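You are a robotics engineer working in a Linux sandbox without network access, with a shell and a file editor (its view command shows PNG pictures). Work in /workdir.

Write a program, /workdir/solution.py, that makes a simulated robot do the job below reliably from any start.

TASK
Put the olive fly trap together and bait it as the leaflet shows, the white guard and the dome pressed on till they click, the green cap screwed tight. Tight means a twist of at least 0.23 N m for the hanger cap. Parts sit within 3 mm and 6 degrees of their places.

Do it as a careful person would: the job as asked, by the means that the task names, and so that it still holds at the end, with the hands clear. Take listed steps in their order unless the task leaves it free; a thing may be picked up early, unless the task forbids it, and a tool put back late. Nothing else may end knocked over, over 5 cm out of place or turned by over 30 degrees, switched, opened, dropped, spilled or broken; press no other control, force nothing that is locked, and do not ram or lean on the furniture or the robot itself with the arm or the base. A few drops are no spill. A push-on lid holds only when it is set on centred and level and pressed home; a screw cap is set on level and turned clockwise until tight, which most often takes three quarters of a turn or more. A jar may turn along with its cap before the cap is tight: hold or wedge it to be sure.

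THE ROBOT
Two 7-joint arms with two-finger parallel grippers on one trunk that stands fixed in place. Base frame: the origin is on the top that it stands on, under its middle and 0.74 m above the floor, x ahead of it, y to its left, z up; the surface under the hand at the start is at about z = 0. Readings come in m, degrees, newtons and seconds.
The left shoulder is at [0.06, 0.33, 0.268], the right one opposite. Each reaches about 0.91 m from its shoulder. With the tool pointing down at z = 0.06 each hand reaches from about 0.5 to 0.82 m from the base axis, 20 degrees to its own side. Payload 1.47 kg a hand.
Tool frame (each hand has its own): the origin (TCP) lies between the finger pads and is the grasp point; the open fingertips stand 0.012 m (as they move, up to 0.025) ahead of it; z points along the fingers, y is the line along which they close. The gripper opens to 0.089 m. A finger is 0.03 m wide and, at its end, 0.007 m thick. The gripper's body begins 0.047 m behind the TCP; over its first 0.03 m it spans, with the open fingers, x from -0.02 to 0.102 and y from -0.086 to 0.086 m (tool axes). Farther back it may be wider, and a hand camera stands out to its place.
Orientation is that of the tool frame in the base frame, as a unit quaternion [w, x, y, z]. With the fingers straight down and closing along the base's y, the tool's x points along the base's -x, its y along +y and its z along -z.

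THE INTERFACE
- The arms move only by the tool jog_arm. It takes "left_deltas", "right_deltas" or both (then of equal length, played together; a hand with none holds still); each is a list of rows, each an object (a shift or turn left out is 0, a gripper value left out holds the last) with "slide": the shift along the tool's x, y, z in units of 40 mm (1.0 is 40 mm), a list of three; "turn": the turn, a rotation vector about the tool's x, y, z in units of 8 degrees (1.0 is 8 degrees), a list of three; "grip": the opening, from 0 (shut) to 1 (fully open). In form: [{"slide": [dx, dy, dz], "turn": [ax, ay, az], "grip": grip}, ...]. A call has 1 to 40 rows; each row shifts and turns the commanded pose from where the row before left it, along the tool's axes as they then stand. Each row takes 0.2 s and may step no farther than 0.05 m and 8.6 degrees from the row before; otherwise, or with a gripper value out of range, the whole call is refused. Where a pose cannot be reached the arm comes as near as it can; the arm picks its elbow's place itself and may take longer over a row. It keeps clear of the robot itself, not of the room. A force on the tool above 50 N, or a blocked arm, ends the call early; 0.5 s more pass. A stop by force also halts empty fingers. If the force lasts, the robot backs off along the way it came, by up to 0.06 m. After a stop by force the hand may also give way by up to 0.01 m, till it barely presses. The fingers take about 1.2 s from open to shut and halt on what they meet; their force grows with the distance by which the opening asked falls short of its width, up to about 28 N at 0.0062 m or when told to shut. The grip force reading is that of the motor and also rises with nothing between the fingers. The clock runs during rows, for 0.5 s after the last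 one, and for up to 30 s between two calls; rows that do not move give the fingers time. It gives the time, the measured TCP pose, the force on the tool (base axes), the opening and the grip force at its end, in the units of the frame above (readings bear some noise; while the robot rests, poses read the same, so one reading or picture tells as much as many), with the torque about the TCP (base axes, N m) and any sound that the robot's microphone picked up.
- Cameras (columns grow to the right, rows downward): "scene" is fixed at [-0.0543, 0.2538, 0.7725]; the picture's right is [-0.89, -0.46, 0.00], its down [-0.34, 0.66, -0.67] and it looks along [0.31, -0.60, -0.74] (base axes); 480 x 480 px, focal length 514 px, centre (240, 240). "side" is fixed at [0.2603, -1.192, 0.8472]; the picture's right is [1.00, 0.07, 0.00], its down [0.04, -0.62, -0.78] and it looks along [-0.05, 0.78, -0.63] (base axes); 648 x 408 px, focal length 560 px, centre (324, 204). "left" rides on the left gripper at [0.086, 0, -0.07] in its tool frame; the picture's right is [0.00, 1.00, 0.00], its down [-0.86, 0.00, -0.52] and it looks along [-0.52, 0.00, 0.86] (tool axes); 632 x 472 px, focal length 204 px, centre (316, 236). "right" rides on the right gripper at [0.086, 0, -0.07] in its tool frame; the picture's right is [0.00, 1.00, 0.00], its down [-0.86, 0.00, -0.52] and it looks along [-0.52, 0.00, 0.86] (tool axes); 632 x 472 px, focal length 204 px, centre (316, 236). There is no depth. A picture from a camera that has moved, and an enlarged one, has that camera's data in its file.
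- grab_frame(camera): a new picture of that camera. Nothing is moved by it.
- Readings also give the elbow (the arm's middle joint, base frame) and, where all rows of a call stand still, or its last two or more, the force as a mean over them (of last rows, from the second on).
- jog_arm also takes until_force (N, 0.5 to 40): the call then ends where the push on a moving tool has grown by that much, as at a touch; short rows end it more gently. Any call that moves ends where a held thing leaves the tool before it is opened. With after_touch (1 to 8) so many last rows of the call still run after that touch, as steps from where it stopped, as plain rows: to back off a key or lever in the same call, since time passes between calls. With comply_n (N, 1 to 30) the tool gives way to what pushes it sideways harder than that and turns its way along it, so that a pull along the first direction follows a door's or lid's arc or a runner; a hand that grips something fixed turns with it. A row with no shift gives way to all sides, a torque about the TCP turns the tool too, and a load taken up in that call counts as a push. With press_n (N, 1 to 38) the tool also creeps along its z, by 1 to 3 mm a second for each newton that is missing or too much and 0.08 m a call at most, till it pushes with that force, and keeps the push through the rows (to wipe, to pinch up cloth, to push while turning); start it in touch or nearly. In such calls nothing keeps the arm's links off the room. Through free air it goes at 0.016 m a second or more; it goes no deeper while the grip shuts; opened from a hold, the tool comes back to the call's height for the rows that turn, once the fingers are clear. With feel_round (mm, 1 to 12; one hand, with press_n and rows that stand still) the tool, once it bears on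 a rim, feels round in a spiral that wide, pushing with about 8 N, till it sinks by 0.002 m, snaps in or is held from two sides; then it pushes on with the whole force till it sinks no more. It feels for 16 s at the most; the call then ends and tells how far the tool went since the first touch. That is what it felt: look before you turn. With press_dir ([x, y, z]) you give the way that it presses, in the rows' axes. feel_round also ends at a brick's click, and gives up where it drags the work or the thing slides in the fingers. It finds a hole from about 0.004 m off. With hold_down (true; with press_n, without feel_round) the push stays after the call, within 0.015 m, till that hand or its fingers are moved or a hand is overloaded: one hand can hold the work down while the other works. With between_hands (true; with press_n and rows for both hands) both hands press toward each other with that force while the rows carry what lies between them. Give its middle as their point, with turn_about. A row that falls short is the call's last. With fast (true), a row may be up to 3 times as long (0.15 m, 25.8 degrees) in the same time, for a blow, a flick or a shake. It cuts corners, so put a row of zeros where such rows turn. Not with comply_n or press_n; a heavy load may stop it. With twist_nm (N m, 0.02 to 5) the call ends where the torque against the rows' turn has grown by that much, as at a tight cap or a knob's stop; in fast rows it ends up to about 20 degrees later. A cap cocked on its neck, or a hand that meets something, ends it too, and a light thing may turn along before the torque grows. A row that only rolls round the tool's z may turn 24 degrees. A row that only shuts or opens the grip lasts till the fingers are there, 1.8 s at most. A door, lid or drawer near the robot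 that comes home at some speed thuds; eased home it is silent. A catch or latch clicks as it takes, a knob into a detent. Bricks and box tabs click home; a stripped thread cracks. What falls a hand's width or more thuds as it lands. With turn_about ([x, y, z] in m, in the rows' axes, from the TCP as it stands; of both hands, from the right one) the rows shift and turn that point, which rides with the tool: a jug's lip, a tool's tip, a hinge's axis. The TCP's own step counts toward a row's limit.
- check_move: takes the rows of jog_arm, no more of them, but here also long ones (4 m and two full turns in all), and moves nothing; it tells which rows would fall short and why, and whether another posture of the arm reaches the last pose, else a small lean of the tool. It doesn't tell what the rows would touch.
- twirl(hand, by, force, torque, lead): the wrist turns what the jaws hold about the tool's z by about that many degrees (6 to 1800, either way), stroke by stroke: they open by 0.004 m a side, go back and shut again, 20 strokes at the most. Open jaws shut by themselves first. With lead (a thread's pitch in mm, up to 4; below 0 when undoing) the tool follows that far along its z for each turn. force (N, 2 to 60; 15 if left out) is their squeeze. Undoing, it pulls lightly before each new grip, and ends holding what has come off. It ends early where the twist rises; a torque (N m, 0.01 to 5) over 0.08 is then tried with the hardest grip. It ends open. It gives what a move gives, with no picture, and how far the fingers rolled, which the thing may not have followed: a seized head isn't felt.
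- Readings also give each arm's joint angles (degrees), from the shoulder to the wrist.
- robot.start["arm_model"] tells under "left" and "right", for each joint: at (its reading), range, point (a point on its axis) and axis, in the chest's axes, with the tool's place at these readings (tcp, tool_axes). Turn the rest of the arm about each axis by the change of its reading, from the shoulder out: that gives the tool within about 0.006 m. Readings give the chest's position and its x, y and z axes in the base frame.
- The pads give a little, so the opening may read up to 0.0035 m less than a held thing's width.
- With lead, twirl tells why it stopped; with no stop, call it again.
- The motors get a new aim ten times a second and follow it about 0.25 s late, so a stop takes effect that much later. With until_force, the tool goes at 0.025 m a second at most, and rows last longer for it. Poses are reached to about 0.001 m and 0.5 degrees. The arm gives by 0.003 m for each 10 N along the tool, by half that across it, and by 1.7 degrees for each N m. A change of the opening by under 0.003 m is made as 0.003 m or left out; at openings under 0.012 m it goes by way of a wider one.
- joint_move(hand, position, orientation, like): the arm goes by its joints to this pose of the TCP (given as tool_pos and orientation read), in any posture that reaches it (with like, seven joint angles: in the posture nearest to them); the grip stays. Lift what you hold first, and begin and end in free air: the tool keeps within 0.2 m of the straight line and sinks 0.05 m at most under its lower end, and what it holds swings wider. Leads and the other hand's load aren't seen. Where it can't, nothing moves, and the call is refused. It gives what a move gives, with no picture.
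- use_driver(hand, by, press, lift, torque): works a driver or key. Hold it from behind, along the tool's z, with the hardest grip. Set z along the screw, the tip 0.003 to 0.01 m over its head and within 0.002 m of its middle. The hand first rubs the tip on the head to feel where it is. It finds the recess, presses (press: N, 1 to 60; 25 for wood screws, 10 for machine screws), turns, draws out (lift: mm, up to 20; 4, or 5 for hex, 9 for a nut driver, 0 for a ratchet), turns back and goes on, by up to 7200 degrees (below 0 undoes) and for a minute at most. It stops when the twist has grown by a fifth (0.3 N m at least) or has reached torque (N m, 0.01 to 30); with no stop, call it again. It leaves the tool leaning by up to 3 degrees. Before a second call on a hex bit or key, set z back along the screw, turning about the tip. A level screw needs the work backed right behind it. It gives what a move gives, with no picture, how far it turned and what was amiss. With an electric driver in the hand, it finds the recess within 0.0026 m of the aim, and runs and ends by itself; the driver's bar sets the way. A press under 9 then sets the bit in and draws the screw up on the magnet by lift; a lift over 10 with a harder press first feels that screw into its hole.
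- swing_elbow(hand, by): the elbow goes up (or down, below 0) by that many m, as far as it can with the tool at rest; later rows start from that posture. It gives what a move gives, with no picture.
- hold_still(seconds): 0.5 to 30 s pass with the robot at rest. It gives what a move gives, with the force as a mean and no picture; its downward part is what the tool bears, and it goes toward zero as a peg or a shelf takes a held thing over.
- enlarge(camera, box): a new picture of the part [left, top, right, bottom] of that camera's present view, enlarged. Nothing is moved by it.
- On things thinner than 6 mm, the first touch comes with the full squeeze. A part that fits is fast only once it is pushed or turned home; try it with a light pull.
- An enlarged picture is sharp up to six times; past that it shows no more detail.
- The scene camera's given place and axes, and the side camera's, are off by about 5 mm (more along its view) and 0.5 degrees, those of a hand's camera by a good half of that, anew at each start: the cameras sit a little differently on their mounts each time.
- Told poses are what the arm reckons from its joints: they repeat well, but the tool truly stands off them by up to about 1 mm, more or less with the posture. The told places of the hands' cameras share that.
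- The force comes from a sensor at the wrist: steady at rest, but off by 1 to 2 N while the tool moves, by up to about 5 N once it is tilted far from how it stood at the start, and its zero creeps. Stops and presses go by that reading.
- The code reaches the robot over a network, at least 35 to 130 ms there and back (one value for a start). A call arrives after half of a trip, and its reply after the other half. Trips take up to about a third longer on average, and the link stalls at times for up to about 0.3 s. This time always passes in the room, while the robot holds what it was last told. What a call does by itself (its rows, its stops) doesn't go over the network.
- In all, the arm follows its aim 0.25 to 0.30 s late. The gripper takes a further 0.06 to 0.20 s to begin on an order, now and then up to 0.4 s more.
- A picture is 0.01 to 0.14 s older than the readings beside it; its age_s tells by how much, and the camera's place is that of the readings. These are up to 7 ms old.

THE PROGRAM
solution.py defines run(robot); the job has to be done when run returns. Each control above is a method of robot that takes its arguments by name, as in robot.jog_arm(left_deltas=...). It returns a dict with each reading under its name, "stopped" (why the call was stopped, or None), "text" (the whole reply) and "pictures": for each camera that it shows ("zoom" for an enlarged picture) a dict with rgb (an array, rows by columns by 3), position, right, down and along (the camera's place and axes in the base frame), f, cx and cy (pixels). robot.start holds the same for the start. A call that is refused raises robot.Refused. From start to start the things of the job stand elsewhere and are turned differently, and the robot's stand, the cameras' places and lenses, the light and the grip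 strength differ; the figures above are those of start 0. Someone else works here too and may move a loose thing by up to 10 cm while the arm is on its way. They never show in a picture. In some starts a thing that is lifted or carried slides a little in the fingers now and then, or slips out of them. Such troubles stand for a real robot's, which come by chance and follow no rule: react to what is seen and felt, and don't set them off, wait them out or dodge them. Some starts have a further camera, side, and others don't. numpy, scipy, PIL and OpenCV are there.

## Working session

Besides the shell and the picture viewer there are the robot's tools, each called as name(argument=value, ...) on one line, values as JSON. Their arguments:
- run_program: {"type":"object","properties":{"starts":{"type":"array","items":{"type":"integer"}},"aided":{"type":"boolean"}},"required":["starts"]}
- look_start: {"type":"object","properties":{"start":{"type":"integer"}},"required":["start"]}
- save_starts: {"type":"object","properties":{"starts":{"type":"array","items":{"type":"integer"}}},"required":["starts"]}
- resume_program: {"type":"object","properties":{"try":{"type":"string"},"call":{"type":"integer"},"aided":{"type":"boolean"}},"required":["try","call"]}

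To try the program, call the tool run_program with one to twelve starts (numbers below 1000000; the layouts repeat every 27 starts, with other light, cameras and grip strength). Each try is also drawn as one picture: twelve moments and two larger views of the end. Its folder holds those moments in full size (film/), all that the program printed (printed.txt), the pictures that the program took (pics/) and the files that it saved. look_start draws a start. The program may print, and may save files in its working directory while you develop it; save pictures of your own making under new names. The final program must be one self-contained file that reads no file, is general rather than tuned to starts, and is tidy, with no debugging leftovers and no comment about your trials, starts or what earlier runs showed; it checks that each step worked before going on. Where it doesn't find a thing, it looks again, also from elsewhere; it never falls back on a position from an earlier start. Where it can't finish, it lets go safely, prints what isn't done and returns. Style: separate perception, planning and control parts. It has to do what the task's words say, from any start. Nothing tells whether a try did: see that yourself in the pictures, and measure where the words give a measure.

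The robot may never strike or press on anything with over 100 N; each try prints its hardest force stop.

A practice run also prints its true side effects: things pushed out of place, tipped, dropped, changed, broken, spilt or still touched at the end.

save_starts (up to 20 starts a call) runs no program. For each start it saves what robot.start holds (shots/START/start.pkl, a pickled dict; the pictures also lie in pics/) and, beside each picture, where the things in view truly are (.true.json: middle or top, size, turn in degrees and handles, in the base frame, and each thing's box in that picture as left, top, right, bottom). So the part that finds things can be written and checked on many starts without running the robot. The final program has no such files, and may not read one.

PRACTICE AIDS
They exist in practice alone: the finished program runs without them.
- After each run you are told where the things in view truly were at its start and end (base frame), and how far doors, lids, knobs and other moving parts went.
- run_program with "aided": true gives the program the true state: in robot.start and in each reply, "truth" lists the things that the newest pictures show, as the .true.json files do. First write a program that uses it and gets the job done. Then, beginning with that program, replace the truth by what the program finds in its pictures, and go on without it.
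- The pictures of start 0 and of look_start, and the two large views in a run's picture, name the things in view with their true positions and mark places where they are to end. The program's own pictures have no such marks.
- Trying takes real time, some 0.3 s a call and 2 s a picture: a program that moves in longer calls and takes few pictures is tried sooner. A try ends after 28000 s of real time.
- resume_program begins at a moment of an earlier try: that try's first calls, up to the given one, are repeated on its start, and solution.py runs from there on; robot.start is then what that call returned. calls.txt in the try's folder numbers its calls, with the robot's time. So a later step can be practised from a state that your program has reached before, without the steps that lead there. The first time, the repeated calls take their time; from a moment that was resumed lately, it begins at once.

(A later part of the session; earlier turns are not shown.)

```bash
cd /workdir && cat src/c_perception.py
```

```text
# ======================================================================================
# Perception
# ======================================================================================

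Shot = namedtuple("Shot", "hand picture tool robot")  # robot: its body as spheres when the picture was taken
Outline = namedtuple("Outline", "colour points normals")
Sighting = namedtuple("Sighting", "match frame")

# The edges of a wide open finger that its hand's camera sees against the background, in the tool frame.
FINGER_EDGES = np.array([[(15.0, 51.9, 1), (15.0, 51.9, 10)], [(14.5, 50.3, 11.05), (14.5, 46.3, 11.05)],
                         [(11.5, 44.65, 10.95), (-11.5, 44.65, 10.95)], [(-14.5, 44.65, 8), (-14.5, 44.65, -24)]]) / 1000
MOUNT_PLAY = np.array([0.0016, 0.0016, 0.004, 0.003, 0.003, 0.003])
GOOD_MATCH, FAIR_MATCH = 0.55, 0.4
BLEED = {"green": 1.35}  # pixels by which a strong colour shows beyond a part that is far off


def ramp(values, low, high):
    return np.clip((values - low) / (high - low), 0, 1)


def colour_maps(rgb):
    """How much each pixel is like each colour, given a picture in which the bare table reads 1."""
    red, green, blue = cv2.GaussianBlur(rgb, (0, 0), 0.6).transpose(2, 0, 1)
    total, least = red + green + blue + 0.1, np.minimum(np.minimum(red, green), blue)
    reddish, yellowish = (red - green) / total, (green - blue) / total
    maps = {"green": ramp(-reddish, 0.04, 0.14), "red": ramp(reddish - 2 * np.abs(yellowish), 0.08, 0.28),
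            "white": np.log(np.maximum(least, 0.65)) / 0.25}
    maps["yellow"] = ramp(yellowish - 0.4 * np.abs(reddish), 0.09, 0.17) * (1 - maps["green"])
    maps["brown"] = ramp(np.minimum(reddish, 2 * yellowish), 0.035, 0.1) * (1 - maps["yellow"]) * (1 - maps["red"])
    maps["wood"] = maps["brown"] + maps["yellow"]
    maps["dark"], maps["light"] = -np.log(np.clip(total, 0.9, 4.0)) / 0.4, np.log(total)
    return {colour: np.ascontiguousarray(image, np.float32) for colour, image in maps.items()}


def camera_frame(picture):
    return pose(picture["position"], axes_along(picture["along"], np.array(picture["right"])))


def grid(xs, ys, z=0.0):
    return np.stack(np.broadcast_arrays(np.asarray(xs)[:, None], ys, z), axis=-1)


def square(reach, pitch):
    """Level shifts that fill a square."""
    marks = pitch * np.arange(-np.ceil(reach / pitch), np.ceil(reach / pitch) + 1)
    return grid(marks, marks).reshape(-1, 3)


def circle(radius, degrees):
    """Level shifts that go round a circle in steps of so many degrees."""
    return radius * np.array([level_direction(bearing) for bearing in range(0, 360, degrees)])


def twisted(frame, twist, centre):
    """A frame after a shift and a small turn (radians) about a centre."""
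    axes = Rotation.from_rotvec(twist[3:]).as_matrix()
    return pose(centre + twist[:3] - axes @ centre, axes) @ frame


def slopes(points, normals, centre):
    """How fast points move along their normals with each of the six parts of a twist."""
    return np.column_stack([normals, np.cross(points - centre, normals)])


def robust_step(rows, offsets, weights, so_far, scatter):
    """The step that explains the offsets best, outliers aside. Each unknown is expected within about 1 of zero."""
    step, weights = np.zeros(len(so_far)), weights * 12 / max(weights.sum(), 20) / scatter ** 2
    for width in (6, 4, 3, 2, 2):
        trust = weights / (1 + ((offsets - rows @ step) / (width * scatter)) ** 2) ** 2
        step = np.linalg.solve((rows.T * trust) @ rows + np.eye(len(step)), rows.T @ (trust * offsets) - so_far)
    return step


class View:
    """A picture of a hand's camera. Parts are given to it as (shape, frame)."""

    def __init__(self, shot, world, table_colour, mount):
        picture, self.tool, self.world = shot.picture, shot.tool, world
        self.rgb = (picture["rgb"] / table_colour).astype(np.float32)
        self.maps = colour_maps(self.rgb)
        self.size = np.array(self.rgb.shape[1::-1])
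        self.focus, self.centre = picture["f"], np.array([picture["cx"], picture["cy"]]) - 0.5
        self.told = camera_frame(picture)
        self.set_mount(mount)
        self.robot = shot.robot[np.linalg.norm(shot.robot[:, :3] - self.eye, axis=1) > shot.robot[:, 3] + 0.015]

    def set_mount(self, mount):
        """Takes the camera to stand off its told place by a twist in its own frame."""
        self.camera = self.told @ twisted(np.eye(4), mount, np.zeros(3))
        self.eye = self.camera[:3, 3]

    def pixels(self, points):
        local = carry(np.linalg.inv(self.camera), points)
        return self.centre + self.focus * local[..., :2] / np.maximum(local[..., 2:], 1e-3)

    def grain(self, point):
        """The size of a pixel at a point."""
        return np.linalg.norm(point - self.eye) / self.focus

    def sample(self, colour, points):
        """A colour's map at points, given in rows; not a number outside the picture."""
        pixels = np.clip(self.pixels(points), -9, self.size + 9).astype(np.float32)
        if not pixels.size:
            return np.zeros(pixels.shape[:2])
        return cv2.remap(self.maps[colour], pixels, None, cv2.INTER_LINEAR, borderValue=np.nan)

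    def sees(self, points, parts=()):
        """Which points are in the picture, and hidden neither by the robot, nor by the backdrop, nor by these parts."""
        pixels, rays = self.pixels(points), points - self.eye
        seen = ((pixels > 2) & (pixels < self.size - 3)).all(axis=1)
        seen &= self.world.backdrop_gap(self.eye + np.linspace(0.15, 0.85, 8)[:, None, None] * rays, 0.0).min(axis=0) > -0.005
        centres = self.robot[:, :3] - self.eye
        along = unit(rays) @ centres.T
        chords = along ** 2 + self.robot[:, 3] ** 2 - (centres ** 2).sum(axis=1)
        seen &= ~((chords > 0) & (along > 0) & (along - np.sqrt(np.abs(chords)) < np.linalg.norm(rays, axis=1)[:, None])).any(axis=1)
        for shape, frame in parts:
            local = np.linalg.inv(frame)
            seen &= shape.first_hit(carry(local, self.eye), carry(local, points), shape.section) > 0.995
        return seen

    def silhouette(self, shape, frame):
        points, normals = shape.silhouette(carry(np.linalg.inv(frame), self.eye), shape.outline_shown(frame))
        points = points + BLEED.get(shape.colour, 0.0) * max(self.grain(frame[:3, 3]) - 0.0003, 0.0) * normals
        return Outline(shape.colour, carry(frame, points), normals @ frame[:3, :3].T)

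    def outlines(self, parts, others):
        """What shows of the silhouettes of some parts, and which share of the best seen one is not hidden.

        An edge does not show against a part of its own colour, nor against a finger, which mirrors it.
        """
        outlines, share = [], 0.0
        for i, (shape, frame) in enumerate(parts):
            colour, points, normals = self.silhouette(shape, frame)
            seen = self.sees(points, [*parts[:i], *parts[i + 1:], *others])
            beyond = points + 0.03 * unit(points - self.eye)
            shows = seen & self.sees(beyond) & ~self._backed_by(points, [other for other in others if other[0].colour == colour])
            if shows.sum() > max(5, 0.15 * len(shows)):
                outlines.append(Outline(colour, points[shows], normals[shows]))
                share = max(share, seen.mean())
        return outlines, share

    def _backed_by(self, points, parts):
        backed = np.zeros(len(points), bool)
        for shape, frame in parts:
            local = np.linalg.inv(frame)
            backed |= np.isfinite(shape.first_hit(carry(local, self.eye), carry(local, points), shape.section))
        return backed

    def match(self, outlines, depth, shifts=np.zeros((1, 3))):
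        """How well outlines part their colour from its surroundings (1 at best), after each of these shifts."""
        steps = [np.zeros((len(shifts), 0))]
        for colour, points, normals in outlines:
            inside, outside = (self.sample(colour, points + side * normals + shifts[:, None]) for side in (-depth, depth))
            steps.append(np.clip(inside - outside, -1, 1) * ramp(inside, -0.6, 0.2))
        steps = np.hstack(steps)
        return np.nansum(steps, axis=1) / np.maximum(np.isfinite(steps).sum(axis=1), max(0.6 * steps.shape[1], 1))

    def edges(self, outlines, reach):
        """For points of the outlines: they, their normals, how far out from there their colour ends, and how clearly."""
        marks, found = np.linspace(-1.5 * reach, 1.5 * reach, 37), [np.zeros((0, 8))]
        for colour, points, normals in outlines:
            profiles = self.sample(colour, points[:, None] + marks[:, None] * normals[:, None])
            drops = np.nan_to_num(-ndimage.gaussian_filter1d(profiles, 1.8, order=1, mode="nearest")) * 4.5
            peaks = 6 + np.argmax((np.minimum(drops, 0.8 + 0.2 * drops) * (1 - 0.5 * (marks / reach) ** 2))[:, 6:-6], axis=1)
            near = peaks[:, None] + np.arange(-3, 4)
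            around = np.take_along_axis(drops, near, axis=1)
            strengths = around.max(axis=1)
            around = np.maximum(around - 0.5 * strengths[:, None], 1e-6)
            offsets = (around * marks[near]).sum(axis=1) / around.sum(axis=1)
            found.append(np.column_stack([points, normals, offsets, ramp(strengths, 0.1, 0.6)]))
        found = np.vstack(found)
        return found[:, :3], found[:, 3:6], found[:, 6], found[:, 7]

    def score(self, figure, frame, others):
        """How well a figure fits the picture in this frame. It counts for less when much of it is hidden."""
        outlines, share = self.outlines(placed(figure, frame), others)
        return float(self.match(outlines, max(0.0013, 1.5 * self.grain(frame[:3, 3])))[0] * ramp(share, 0.1, 0.5))

    def fit(self, figure, frame, others, freedom, centre, reach):
        """Moves a figure onto the edges in the picture. `freedom` lists the twists about `centre` that it may take."""
        so_far = np.zeros(len(freedom))
        for share in (1, 0.6, 0.35, 0.35):
            span = max(share * reach, 3 * self.grain(centre), 0.0015)
            outlines, _ = self.outlines(placed(figure, twisted(frame, so_far @ freedom, centre)), others)
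            points, normals, offsets, weights = self.edges(outlines, span)
            so_far += robust_step(slopes(points, normals, centre) @ freedom.T, offsets, weights, so_far, span / 5)
        frame = twisted(frame, so_far @ freedom, centre)
        return Sighting(self.score(figure, frame, others), frame)

    def finger_outline(self):
        points, normals = [], []
        for side in (-1, 1):
            for first, last in carry(self.tool, FINGER_EDGES * [1, side, 1]):
                points.append(np.linspace(first, last, max(8, int(np.linalg.norm(last - first) / 0.001))))
                across = unit(np.cross(last - first, points[-1] - self.eye))
                normals.append(across * np.sign(across @ (first / 2 + last / 2 - carry(self.tool, [0, side * 0.047, -0.005])))[:, None])
        return Outline("dark", np.vstack(points), np.vstack(normals))


def placed(figure, frame):
    return [(shape, frame @ seat) for shape, seat in figure]


def oddness(frame):
    """By how much a part has to fit better to be taken as lying, or as lying nose down, rather than as standing."""
    return 0.03 * (frame[2, 2] < 0.7) + 0.04 * (frame[2, 2] < -0.3)


def table_colour(shots, world):
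    """The colour that the table has for a camera: that of most of what lies right before the robot."""
    spots, colours = grid(np.arange(0.12, 0.4, 0.005), np.arange(-0.3, 0.3, 0.005)).reshape(-1, 3), []
    for shot in shots:
        view = View(shot, world, 1.0, np.zeros(6))
        columns, rows = view.pixels(spots[view.sees(spots)]).round().astype(int).T
        colours.append(view.rgb[rows, columns])
    return np.median(np.vstack(colours), axis=0)


def camera_mount(views):
    """How a camera stands off its told place, from where it sees the open fingers of its own hand."""
    so_far = np.zeros(6)
    for span in (0.009, 0.007, 0.005, 0.003, 0.002, 0.002):
        found = []
        for view in views:
            points, normals, offsets, weights = view.edges([view.finger_outline()], span)
            rows = -(slopes(points, normals, view.eye).reshape(-1, 2, 3) @ view.camera[:3, :3]).reshape(-1, 6)
            found.append(np.column_stack([rows * MOUNT_PLAY, offsets, weights]))
        found = np.vstack(found)
        so_far += robust_step(found[:, :6], found[:, 6], found[:, 7], so_far, span / 10)
        for view in views:
            view.set_mount(so_far * MOUNT_PLAY)
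    return so_far * MOUNT_PLAY


class Fronts:
    """Where, going away from the robot over the table, a colour begins."""

    AHEAD = np.arange(0.3, 0.66, 0.005)

    def __init__(self, views, colour):
        spots = grid(self.AHEAD, World.ACROSS)
        total = weight = np.zeros(spots.shape[:2])
        for view in views:
            beyond, before = (np.maximum(view.sample(colour, spots + [side, 0, 0]), 0) for side in (0.012, -0.012))
            step = np.clip(beyond - before, -1, 1)
            seen = view.sees(spots.reshape(-1, 3)).reshape(step.shape) & np.isfinite(step)
            nearness = seen / np.linalg.norm(spots - view.eye, axis=-1) ** 4
            total, weight = total + nearness * (np.nan_to_num(step) - 0.3), weight + nearness
        self.steps = total / (weight + 1.0)

    def find(self, width, y_range):
        """The clearest straight front of this width with its middle in a range: its x over World.ACROSS, infinite beside it."""
        across, best = World.ACROSS, (-np.inf,)
        for slant in np.arange(-0.24, 0.25, 0.02):
            for middle in across[(across >= y_range[0]) & (across <= y_range[1])]:
                on = np.flatnonzero(np.abs(across - middle) <= width / 2 + 0.001)
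                rows = np.arange(len(self.AHEAD))[:, None] + np.round(slant * (across[on] - middle) / 0.005).astype(int)
                sums = ndimage.gaussian_filter1d(self.steps[np.clip(rows, 0, len(self.AHEAD) - 1), on].sum(axis=1), 1.5)
                best = max(best, (sums.max(), self.AHEAD[sums.argmax()], middle, slant))
        _, x, middle, slant = best
        return np.where(np.abs(across - middle) <= width / 2 + 0.001, x + slant * (across - middle), np.inf)


class Eyes:
    """Keeps the world up to date from the pictures of the hands' cameras."""

    SPOTS = grid(np.arange(-0.06, 0.62, 0.005), np.arange(-0.6, 0.6, 0.005))

    def __init__(self, robot, control, arms, world):
        self.robot, self.control, self.arms, self.world = robot, control, arms, world
        self.lenses = {hand: robot.start["pictures"][hand] for hand in HANDS}
        self.cameras = {hand: np.linalg.inv(control.tool(hand)) @ camera_frame(self.lenses[hand]) for hand in HANDS}
        self.table_colours, self.mounts = {}, {}

    # ---- pictures ----

    def _robot_spheres(self):
        spheres = [self.world.stand]
        for hand, arm in self.arms.items():
< truncated lines 282-336 >
...norm(spots - view.eye, axis=1))]
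        spots = spots[np.unique(np.round(spots / 0.01), axis=0, return_index=True)[1]]
        spots = spots[view.sees(spots, self._others(view, thing))]
        return np.unique(np.round(spots / side), axis=0) * [side, side, 0]

    def _search_trap(self, view, thing, load):
        """Sightings of a thing that has fallen onto the trap."""
        frames, reach = self.world.perches(thing), 0.002 + 0.08 * thing.shape.radius
        matches = [view.match([view.silhouette(thing.shape, frame)], reach)[0] for frame in frames]
        return [self._settle(view, thing, self._settle(view, thing, frames[i], load, 2 * reach).frame, load, reach)
                for i in np.argsort(matches)[-6:] if matches[i] > 0.25]

    def _search(self, view, thing, load=None):
        """Sightings of a thing anywhere in a picture: standing, lying or perched; the best first."""
        world, figure = self.world, self.world.figure(thing)
        shape, seat = max(figure, key=lambda part: part[0].radius)
        pitch = np.clip(0.2 * shape.radius, 0.003, 0.006)
        shifts = square(7 * pitch, pitch)

        def best_on(tile, axis):
            frame = world.resting(thing, tile, axis)
            matches = view.match([view.silhouette(shape, frame @ seat)], max(pitch, 1.5 * view.grain(tile)), shifts)
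            return matches.max(), tile + shifts[matches.argmax()], axis

        def best(guesses, count):
            return sorted(guesses, key=lambda guess: -guess[0])[:count]

        tiles = self._tiles(view, thing, shape, seat[2, 3], 14 * pitch)
        guesses = best([best_on(tile, UP) for tile in tiles], 6)
        places, guesses = [place for _, place, _ in guesses], guesses[:3]
        for tilt in thing.shape.lying_tilts:
            axes = [tilted(bearing, tilt) for bearing in range(0, 180 if thing.shape.reversible else 360, 15)]
            guesses += best([guess for axis in axes for guess in best([best_on(place, axis) for place in places], 1)], 3)
        sightings = [Sighting(0.0, None)] + [Sighting(match - 0.04, frame) for match, frame in self._search_trap(view, thing, load)]
        for match, place, axis in guesses:
            if match > 0.25:
                match, frame = self._settle(view, thing, world.resting(thing, place, axis), load, 2 * pitch)
                if world.has_room_for(thing, frame) and not world.is_perched(thing, frame):
                    strayed = 0.0 if thing.last_place is None else np.hypot(*(place - thing.last_place)[:2])
                    sightings.append(Sighting(match - oddness(frame) - 0.3 * ramp(strayed, 0.15, 0.4), frame))
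        return sorted(sightings, key=lambda sighting: -sighting.match)

    # ---- which way round things are ----

    @staticmethod
    def _loop_evidence(view, frame):
        """What speaks for the cap lying this way round: its loop shows past the one end, or its dark hollow at the other."""
        eye, tips = carry(np.linalg.inv(frame), view.eye), square(0.002, 0.002) + [0, 0, CAP.top - 0.004]
        loop = np.isinf(CAP.first_hit(eye, tips, CAP.section * 1.1)) * view.sample("green", carry(frame, tips)[None])
        rim, middle = (view.sample("light", carry(frame, [circle(radius, 30)])) for radius in (0.0235, 0.009))
        hollow = ramp(np.nan_to_num(rim - middle).mean(), 0.05, 0.3) * ramp(-unit(eye)[2], 0.25, 0.5)
        return (np.nan_to_num(loop).max() + 0.5 * hollow) * view.sees(carry(frame, [CAP.middle]))[0]

    def _spoke_evidence(self, view, frame):
        """What speaks for the guard turning its top to the camera: the six spokes show better at this end than at the far one."""
        rings = np.vstack([circle(radius, 5) for radius in (0.006, 0.008, 0.010, 0.012)]) + (GUARD.height - 0.001) * UP
        wave = np.exp(6j * np.arctan2(rings[:, 1], rings[:, 0])) / len(rings)
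        near, far = (np.abs(view.sample("light", carry(end, rings + square(0.002, 0.001)[:, None])) @ wave).max()
                     for end in (frame, GUARD.turned_over(frame)))
        facing = unit(view.eye - carry(frame, GUARD.middle)) @ frame[:3, 2]
        shown = view.sees(carry(frame, rings), self._others(view, self.world.guard)).mean()
        clearness = ramp(-view.grain(frame[:3, 3]), -0.0009, -0.0005) * ramp(facing, 0.1, 0.25) * ramp(shown, 0.8, 1.0)
        return np.nan_to_num(1.5 * clearness * np.log((near + 0.001) / (far + 0.05)))

    def _seat_yaw(self, view, frame, others):
        """The yaw of the base, from its two ring seats, which show as light circles, and the tablets in them."""
        yaws = np.arange(0.0, 360.0, 1.0)
        seats = frame[:3, 3] + circle(RING_SEAT, 1)[:, None]
        inner, crest, outer = (seats + circle(radius, 12) + RING_HEIGHT * UP for radius in (0.0108, 0.0132, 0.0156))
        ridges = view.sample("light", crest) - (view.sample("light", inner) + view.sample("light", outer)) / 2
        seen = view.sees(crest.reshape(-1, 3), [(BASE, frame), *others]).reshape(ridges.shape)
        rings = (np.clip(np.nan_to_num(ridges), -0.2, 0.2) * seen).mean(axis=1)
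        rings = ndimage.gaussian_filter1d(rings + np.roll(rings, 180), 1.0, mode="wrap")
        tablets = np.nan_to_num(view.sample("brown", seats + circle(0.005, 12) + (BOWL_FLOOR + TABLET.height) * UP)).mean(axis=1)
        before = heading(frame[:3, 0])
        rough = rings + 0.005 * np.cos(np.radians(yaws - before)) + (0.05 * tablets if self.world.tablets[0].mounted else 0)
        near = rough.argmax() + np.arange(-6, 7)
        peak = np.maximum(rings[near % 360] - 0.7 * rings[near % 360].max(), 1e-9)
        return peak @ near / peak.sum() if rings[near % 360].max() > 0.02 else before

    def _oriented(self, views, thing, frame, load):
        """Settles what a silhouette leaves open: which end of the guard or a lying cap is which, and how the base is turned."""
        if thing.shape is GUARD or thing.shape is CAP and abs(frame[2, 2]) < 0.3:
            evidence, flipped = self._loop_evidence if thing.shape is CAP else self._spoke_evidence, thing.shape.turned_over(frame)
            known = 0.3 * frame[2, 2] if thing.frame is None else 0.6 * frame[:3, 2] @ thing.frame[:3, 2]
            return flipped if sum(evidence(view, flipped) - evidence(view, frame) for view in views) > known else frame
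        if thing is self.world.base and not self.world.tablets[1].mounted:
            return pose(frame[:3, 3], turn(UP, self._seat_yaw(views[0], frame, self._others(views[0], thing, load))))
        return frame

    def _note(self, views, thing, frame, load=None):
        """Takes a sighting into the world; the clearest view comes first. True if the thing is not where it was thought to be."""
        was = thing.frame
        if thing is self.world.base and was is not None:
            frame = pose(frame[:3, 3], was[:3, :3])
        self.world.place(thing, self._oriented(views, thing, frame, load))
        if was is None:
            return True
        turned = angle_between(*(f[:3, 0 if thing is self.world.base else 2] for f in (was, thing.frame)))
        turned = min(turned, 180 - turned) if thing.shape.reversible else turned
        return turned > 15 or np.linalg.norm(carry(was, thing.shape.middle) - thing.middle) > 0.012

    # ---- what the job asks ----

    def take_stock(self, shots):
        """Learns the cameras from the first look round, and finds the leaflet, the boxes and the parts."""
        world, views = self.world, []
        for hand in HANDS:
            own = [shot for shot in shots if shot.hand == hand]
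            self.table_colours[hand] = table_colour(own, world)
            views += [View(shot, world, self.table_colours[hand], np.zeros(6)) for shot in own]
            self.mounts[hand] = camera_mount(views[-len(own):])
        world.leaflet_front = Fronts(views, "white").find(World.LEAFLET_WIDTH, (-0.45, 0.45))
        wood = Fronts(views, "wood")
        world.box_front = np.minimum(*(wood.find(World.BOX_WIDTH, world.midline + np.array(beside)) for beside in ((-0.56, -0.38), (0.38, 0.56))))
        for thing in world.things:
            frames = [frame for view in views for match, frame in self._search(view, thing) if match > GOOD_MATCH]
            if frames:
                frame = max(frames, key=lambda frame: self._agreement(views, thing, frame))
                ranked = [views[i] for i in np.argsort(-self._clearness(views, thing, frame))]
                self._note(ranked, thing, self._settle(ranked[0], thing, frame, None, 0.004).frame)

    def _agreement(self, views, thing, frame):
        """How well a thing in this frame fits all views."""
        scores = [view.score(self.world.figure(thing), frame, self._others(view, thing)) for view in views]
        return np.average(scores, weights=self._clearness(views, thing, frame)) - oddness(frame)

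    def _clearness(self, views, thing, frame):
        """How well each view would show a thing in this frame."""
        middle = carry(frame, thing.shape.middle)
        shares = np.array([view.outlines([(thing.shape, frame)], self._others(view, thing))[1] for view in views])
        return (ramp(shares, 0.5, 1.0) + 1e-6) * [unit(view.eye - middle)[2] / view.grain(middle) for view in views]

    def _shown(self, view, thing, load):
        """The share of a thing's silhouette that a picture should show."""
        return view.outlines(placed(self.world.figure(thing), thing.frame), self._others(view, thing, load))[1]

    def _is_gone(self, view, thing, load):
        """Whether a picture shows clearly that a thing is not where it was. If it is there, its place is brought up to date."""
        sight = view.eye - thing.middle
        if self._shown(view, thing, load) < 0.7 or np.linalg.norm(sight) > 0.5 or unit(sight)[2] < 0.45:
            return False
        match, frame = self._follow(view, thing, load)
        if match > 0.75 and np.linalg.norm(sight) < 0.35 and apart(frame, thing.frame) > 0.002:
            self.world.place(thing, frame)
        return match < FAIR_MATCH

    def _look_closely(self, hand, thing, load):
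        """A close picture of where a thing is thought to be, and its best sighting there."""
        view = self._close_view(hand, thing)
        sighting = self._follow(view, thing, load)
        if sighting.match < 0.85:
            other = self._search(view, thing, load)[0]
            if other.match > max(sighting.match + 0.12, GOOD_MATCH):
                return view, other
        return view, sighting

    def _find(self, hand, view, thing, load):
        """Looks for a missing thing in a wide picture, and makes sure of it in a close one. True if it is found."""
        match, frame = self._search(view, thing, load)[0]
        if match > FAIR_MATCH:
            self._note([view], thing, frame, load)
            view, (match, frame) = self._look_closely(hand, thing, load)
        if match > FAIR_MATCH:
            self._note([view], thing, frame, load)
        else:
            self.world.place(thing, None)
        return thing.frame is not None

    def glance(self, hand, load=None):
        """Looks in a wide picture for the things that are missing, and checks the other loose ones. True if any has moved."""
        view, world = self._view(hand), self.world
        loose = [thing for thing in world.loose() if not (load and thing is load.thing)]
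        found = [thing for thing in loose if thing.frame is None and self._find(hand, view, thing, load)]
        gone = [thing for thing in world.known(found) if thing in loose and self._is_gone(view, thing, load)]
        for thing in gone:
            world.lose(thing, thing.middle)
        for thing in gone:
            self._find(hand, view, thing, load)
        return bool(found or gone)

    def watch(self, hand, thing, load=None):
        """Takes a close look at a thing, or at the trap. True if it is not where it was."""
        view, (match, frame) = self._look_closely(hand, thing, load)
        if match > FAIR_MATCH:
            return self._note([view], thing, frame, load)
        if self._shown(view, thing, load) > 0.6:
            self.world.lose(thing, thing.middle)
        return thing.frame is None

    def refine(self, hand, thing):
        """Takes a last look at a thing between the open fingers, for a small correction. A flat view tells too little."""
        if unit(carry(self.control.tool(hand), HAND_CAMERA) - thing.middle)[2] > 0.35:
            match, frame = self._follow(self._close_view(hand, thing), thing)
            if match > GOOD_MATCH and apart(frame, thing.frame) < 0.006:
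                self.world.place(thing, frame)

    def hold(self, hand, load):
        """How a held thing sits between the fingers: it may have slid, or swung about the line on which they close."""
        tool, figure = self.control.tool(hand), self.world.figure(load.thing)
        frame = tool @ load.hold
        view = self._view(hand, carry(frame, load.thing.shape.middle), load.thing.shape.extent + 0.02)
        others = self._others(view, load.thing)
        pivot = carry(tool, [0, 0, fingertip_reach(load.width) - 0.006])
        ways = np.zeros((3, 6))
        ways[:2, :3], ways[2, 3:] = tool[:3, [0, 2]].T, tool[:3, 1]
        best = view.fit(figure, frame, others, ways * [[0.0006], [0.002], [0.004]], pivot, 0.004)
        if best.match < 0.75:
            shifts = grid(np.arange(-0.012, 0.013, 0.002), np.arange(-0.008, 0.023, 0.002))[..., :2].reshape(-1, 2) @ ways[:2, :3]
            guesses = []
            for swing in [0.0] if load.thing.shape in (TABLET, GUARD, CAP) else np.radians(np.arange(-70, 71, 7)):
                swung = twisted(frame, swing * ways[2], pivot)
                outlines, share = view.outlines(placed(figure, swung), others)
                matches = view.match(outlines, 0.002, shifts) * ramp(share, 0.1, 0.5) - 8 * np.linalg.norm(shifts * [2, 2, 1], axis=1)
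                guesses.append((matches.max() - 0.2 * np.tanh(5 * abs(swing)), swing, shifted(swung, shifts[matches.argmax()])))
            _, swing, guess = max(guesses, key=lambda guess: guess[0])
            other = view.fit(figure, guess, others, ways * [[0.002], [0.002], [0.06 if swing else 0.004]], pivot, 0.004)
            if other.match > best.match + (0.3 if swing else 0.15):
                best = other
        change = np.abs(carry(best.frame, load.thing.shape.skin) - carry(frame, load.thing.shape.skin)).max()
        return np.linalg.inv(tool) @ best.frame if best.match > FAIR_MATCH and change > 0.0015 else load.hold

    def sits(self, hand, thing, play):
        """Whether a part that was put on the trap shows in its seat, to within some play."""
        base = self.world.base
        view = self._close_view(hand, base)
        match, frame = self._follow(view, base)
        if match > FAIR_MATCH:
            self._note([view], base, frame)
        match, frame = self._follow(view, thing)
        return match > (0.3 if thing.shape is TABLET else FAIR_MATCH) and apart(frame, thing.frame) < play
```

```bash
cd /workdir && sed -n 278,340p src/c_perception.py
```

```text
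    def _robot_spheres(self):
        spheres = [self.world.stand]
        for hand, arm in self.arms.items():
            opening = self.control.opening(hand)
            pads = [(x, side * (opening / 2 + 0.004), fingertip_reach(opening) - z, 0.0045)
                    for side in (-1, 1) for x in np.linspace(-0.012, 0.012, 6) for z in np.arange(0.003, 0.045, 0.005)]
            gripper = np.vstack([gripper_spheres(opening), pads])
            spheres += [np.column_stack([carry(self.control.tool(hand), gripper[:, :3]), gripper[:, 3]]),
                        np.column_stack([arm.link_centres(self.control.joints(hand))[0], arm.radii])]
        return np.vstack(spheres)

    def shoot(self, hand, point=None, radius=None):
        """Takes a picture: a wide one, or one that is enlarged to show this much round a point."""
        tool = self.control.tool(hand)
        if point is None:
            picture = self.robot.grab_frame(camera=hand)["pictures"][hand]
        else:
            lens = self.lenses[hand]
            size, local = np.array(lens["rgb"].shape[1::-1]), carry(np.linalg.inv(tool @ self.cameras[hand]), point)
            depth = max(local[2], 0.03)
            half = size / size[1] * np.clip(lens["f"] * radius * np.linalg.norm(local) / depth ** 2, size[1] / 12, size[1] / 2)
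            middle = np.clip([lens["cx"], lens["cy"]] + lens["f"] * local[:2] / depth, half, size - half)
            picture = self.robot.enlarge(camera=hand, box=np.r_[middle - half, middle + half].round().astype(int).tolist())["pictures"]["zoom"]
        return Shot(hand, picture, tool, self._robot_spheres())

    def _view(self, hand, point=None, radius=None):
        return View(self.shoot(hand, point, radius), self.world, self.table_colours[hand], self.mounts[hand])

    def _close_view(self, hand, thing):
        if thing is self.world.base:
            return self._view(hand, thing.frame[:3, 3] + self.world.trap_top() / 2 * UP, 0.095)
        return self._view(hand, thing.middle, thing.shape.extent + 0.025)

    # ---- finding a thing in a picture ----

    def _others(self, view, thing, load=None):
        """The parts that may hide a thing."""
        skip = self.world.trap() if thing is self.world.base else [thing]
        return [(other.shape, other.frame) for other in self.world.known(skip)] + ([(load.thing.shape, view.tool @ load.hold)] if load else [])

    def _settle(self, view, thing, frame, load, reach):
        """Fits a thing to the picture: by shifting it level if it stands, by turning it too if it lies, and freely if it is perched."""
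        ways = range(6) if self.world.is_perched(thing, frame) else (0, 1, 5) if frame[2, 2] < 0.7 else (0, 1)
        freedom = reach * np.diag([1, 1, 0.2, 10, 10, 20])[list(ways)]
        return view.fit(self.world.figure(thing), frame, self._others(view, thing, load), freedom, carry(frame, thing.shape.middle), reach)

    def _follow(self, view, thing, load=None):
        """The best sighting of a thing about where it is thought to be."""
        outlines, _ = view.outlines(placed(self.world.figure(thing), thing.frame), self._others(view, thing, load))
        shifts = square(0.012, 0.002)
        matches = view.match(outlines, max(0.002, 1.5 * view.grain(thing.middle)), shifts) - 10 * np.linalg.norm(shifts, axis=1)
        return self._settle(view, thing, shifted(thing.frame, shifts[matches.argmax()]), load, 0.003)

    def _tiles(self, view, thing, shape, lift, side):
        """The middles of the tiles of the table on which a thing's colour shows and on which it could stand."""
        spots = self.SPOTS + [0, self.world.midline, lift + min(shape.height / 2, shape.radius)]
        spots = spots[view.sample(shape.colour, spots) > 0.45]
        spots = spots[(self.world.backdrop_gap(spots, 0.0) > 0) & (view.eye[2] - spots[:, 2] > 0.2 * np.linalg.norm(spots - view.eye, axis=1))]
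        spots = spots[np.unique(np.round(spots / 0.01), axis=0, return_index=True)[1]]
        spots = spots[view.sees(spots, self._others(view, thing))]
        return np.unique(np.round(spots / side), axis=0) * [side, side, 0]
```

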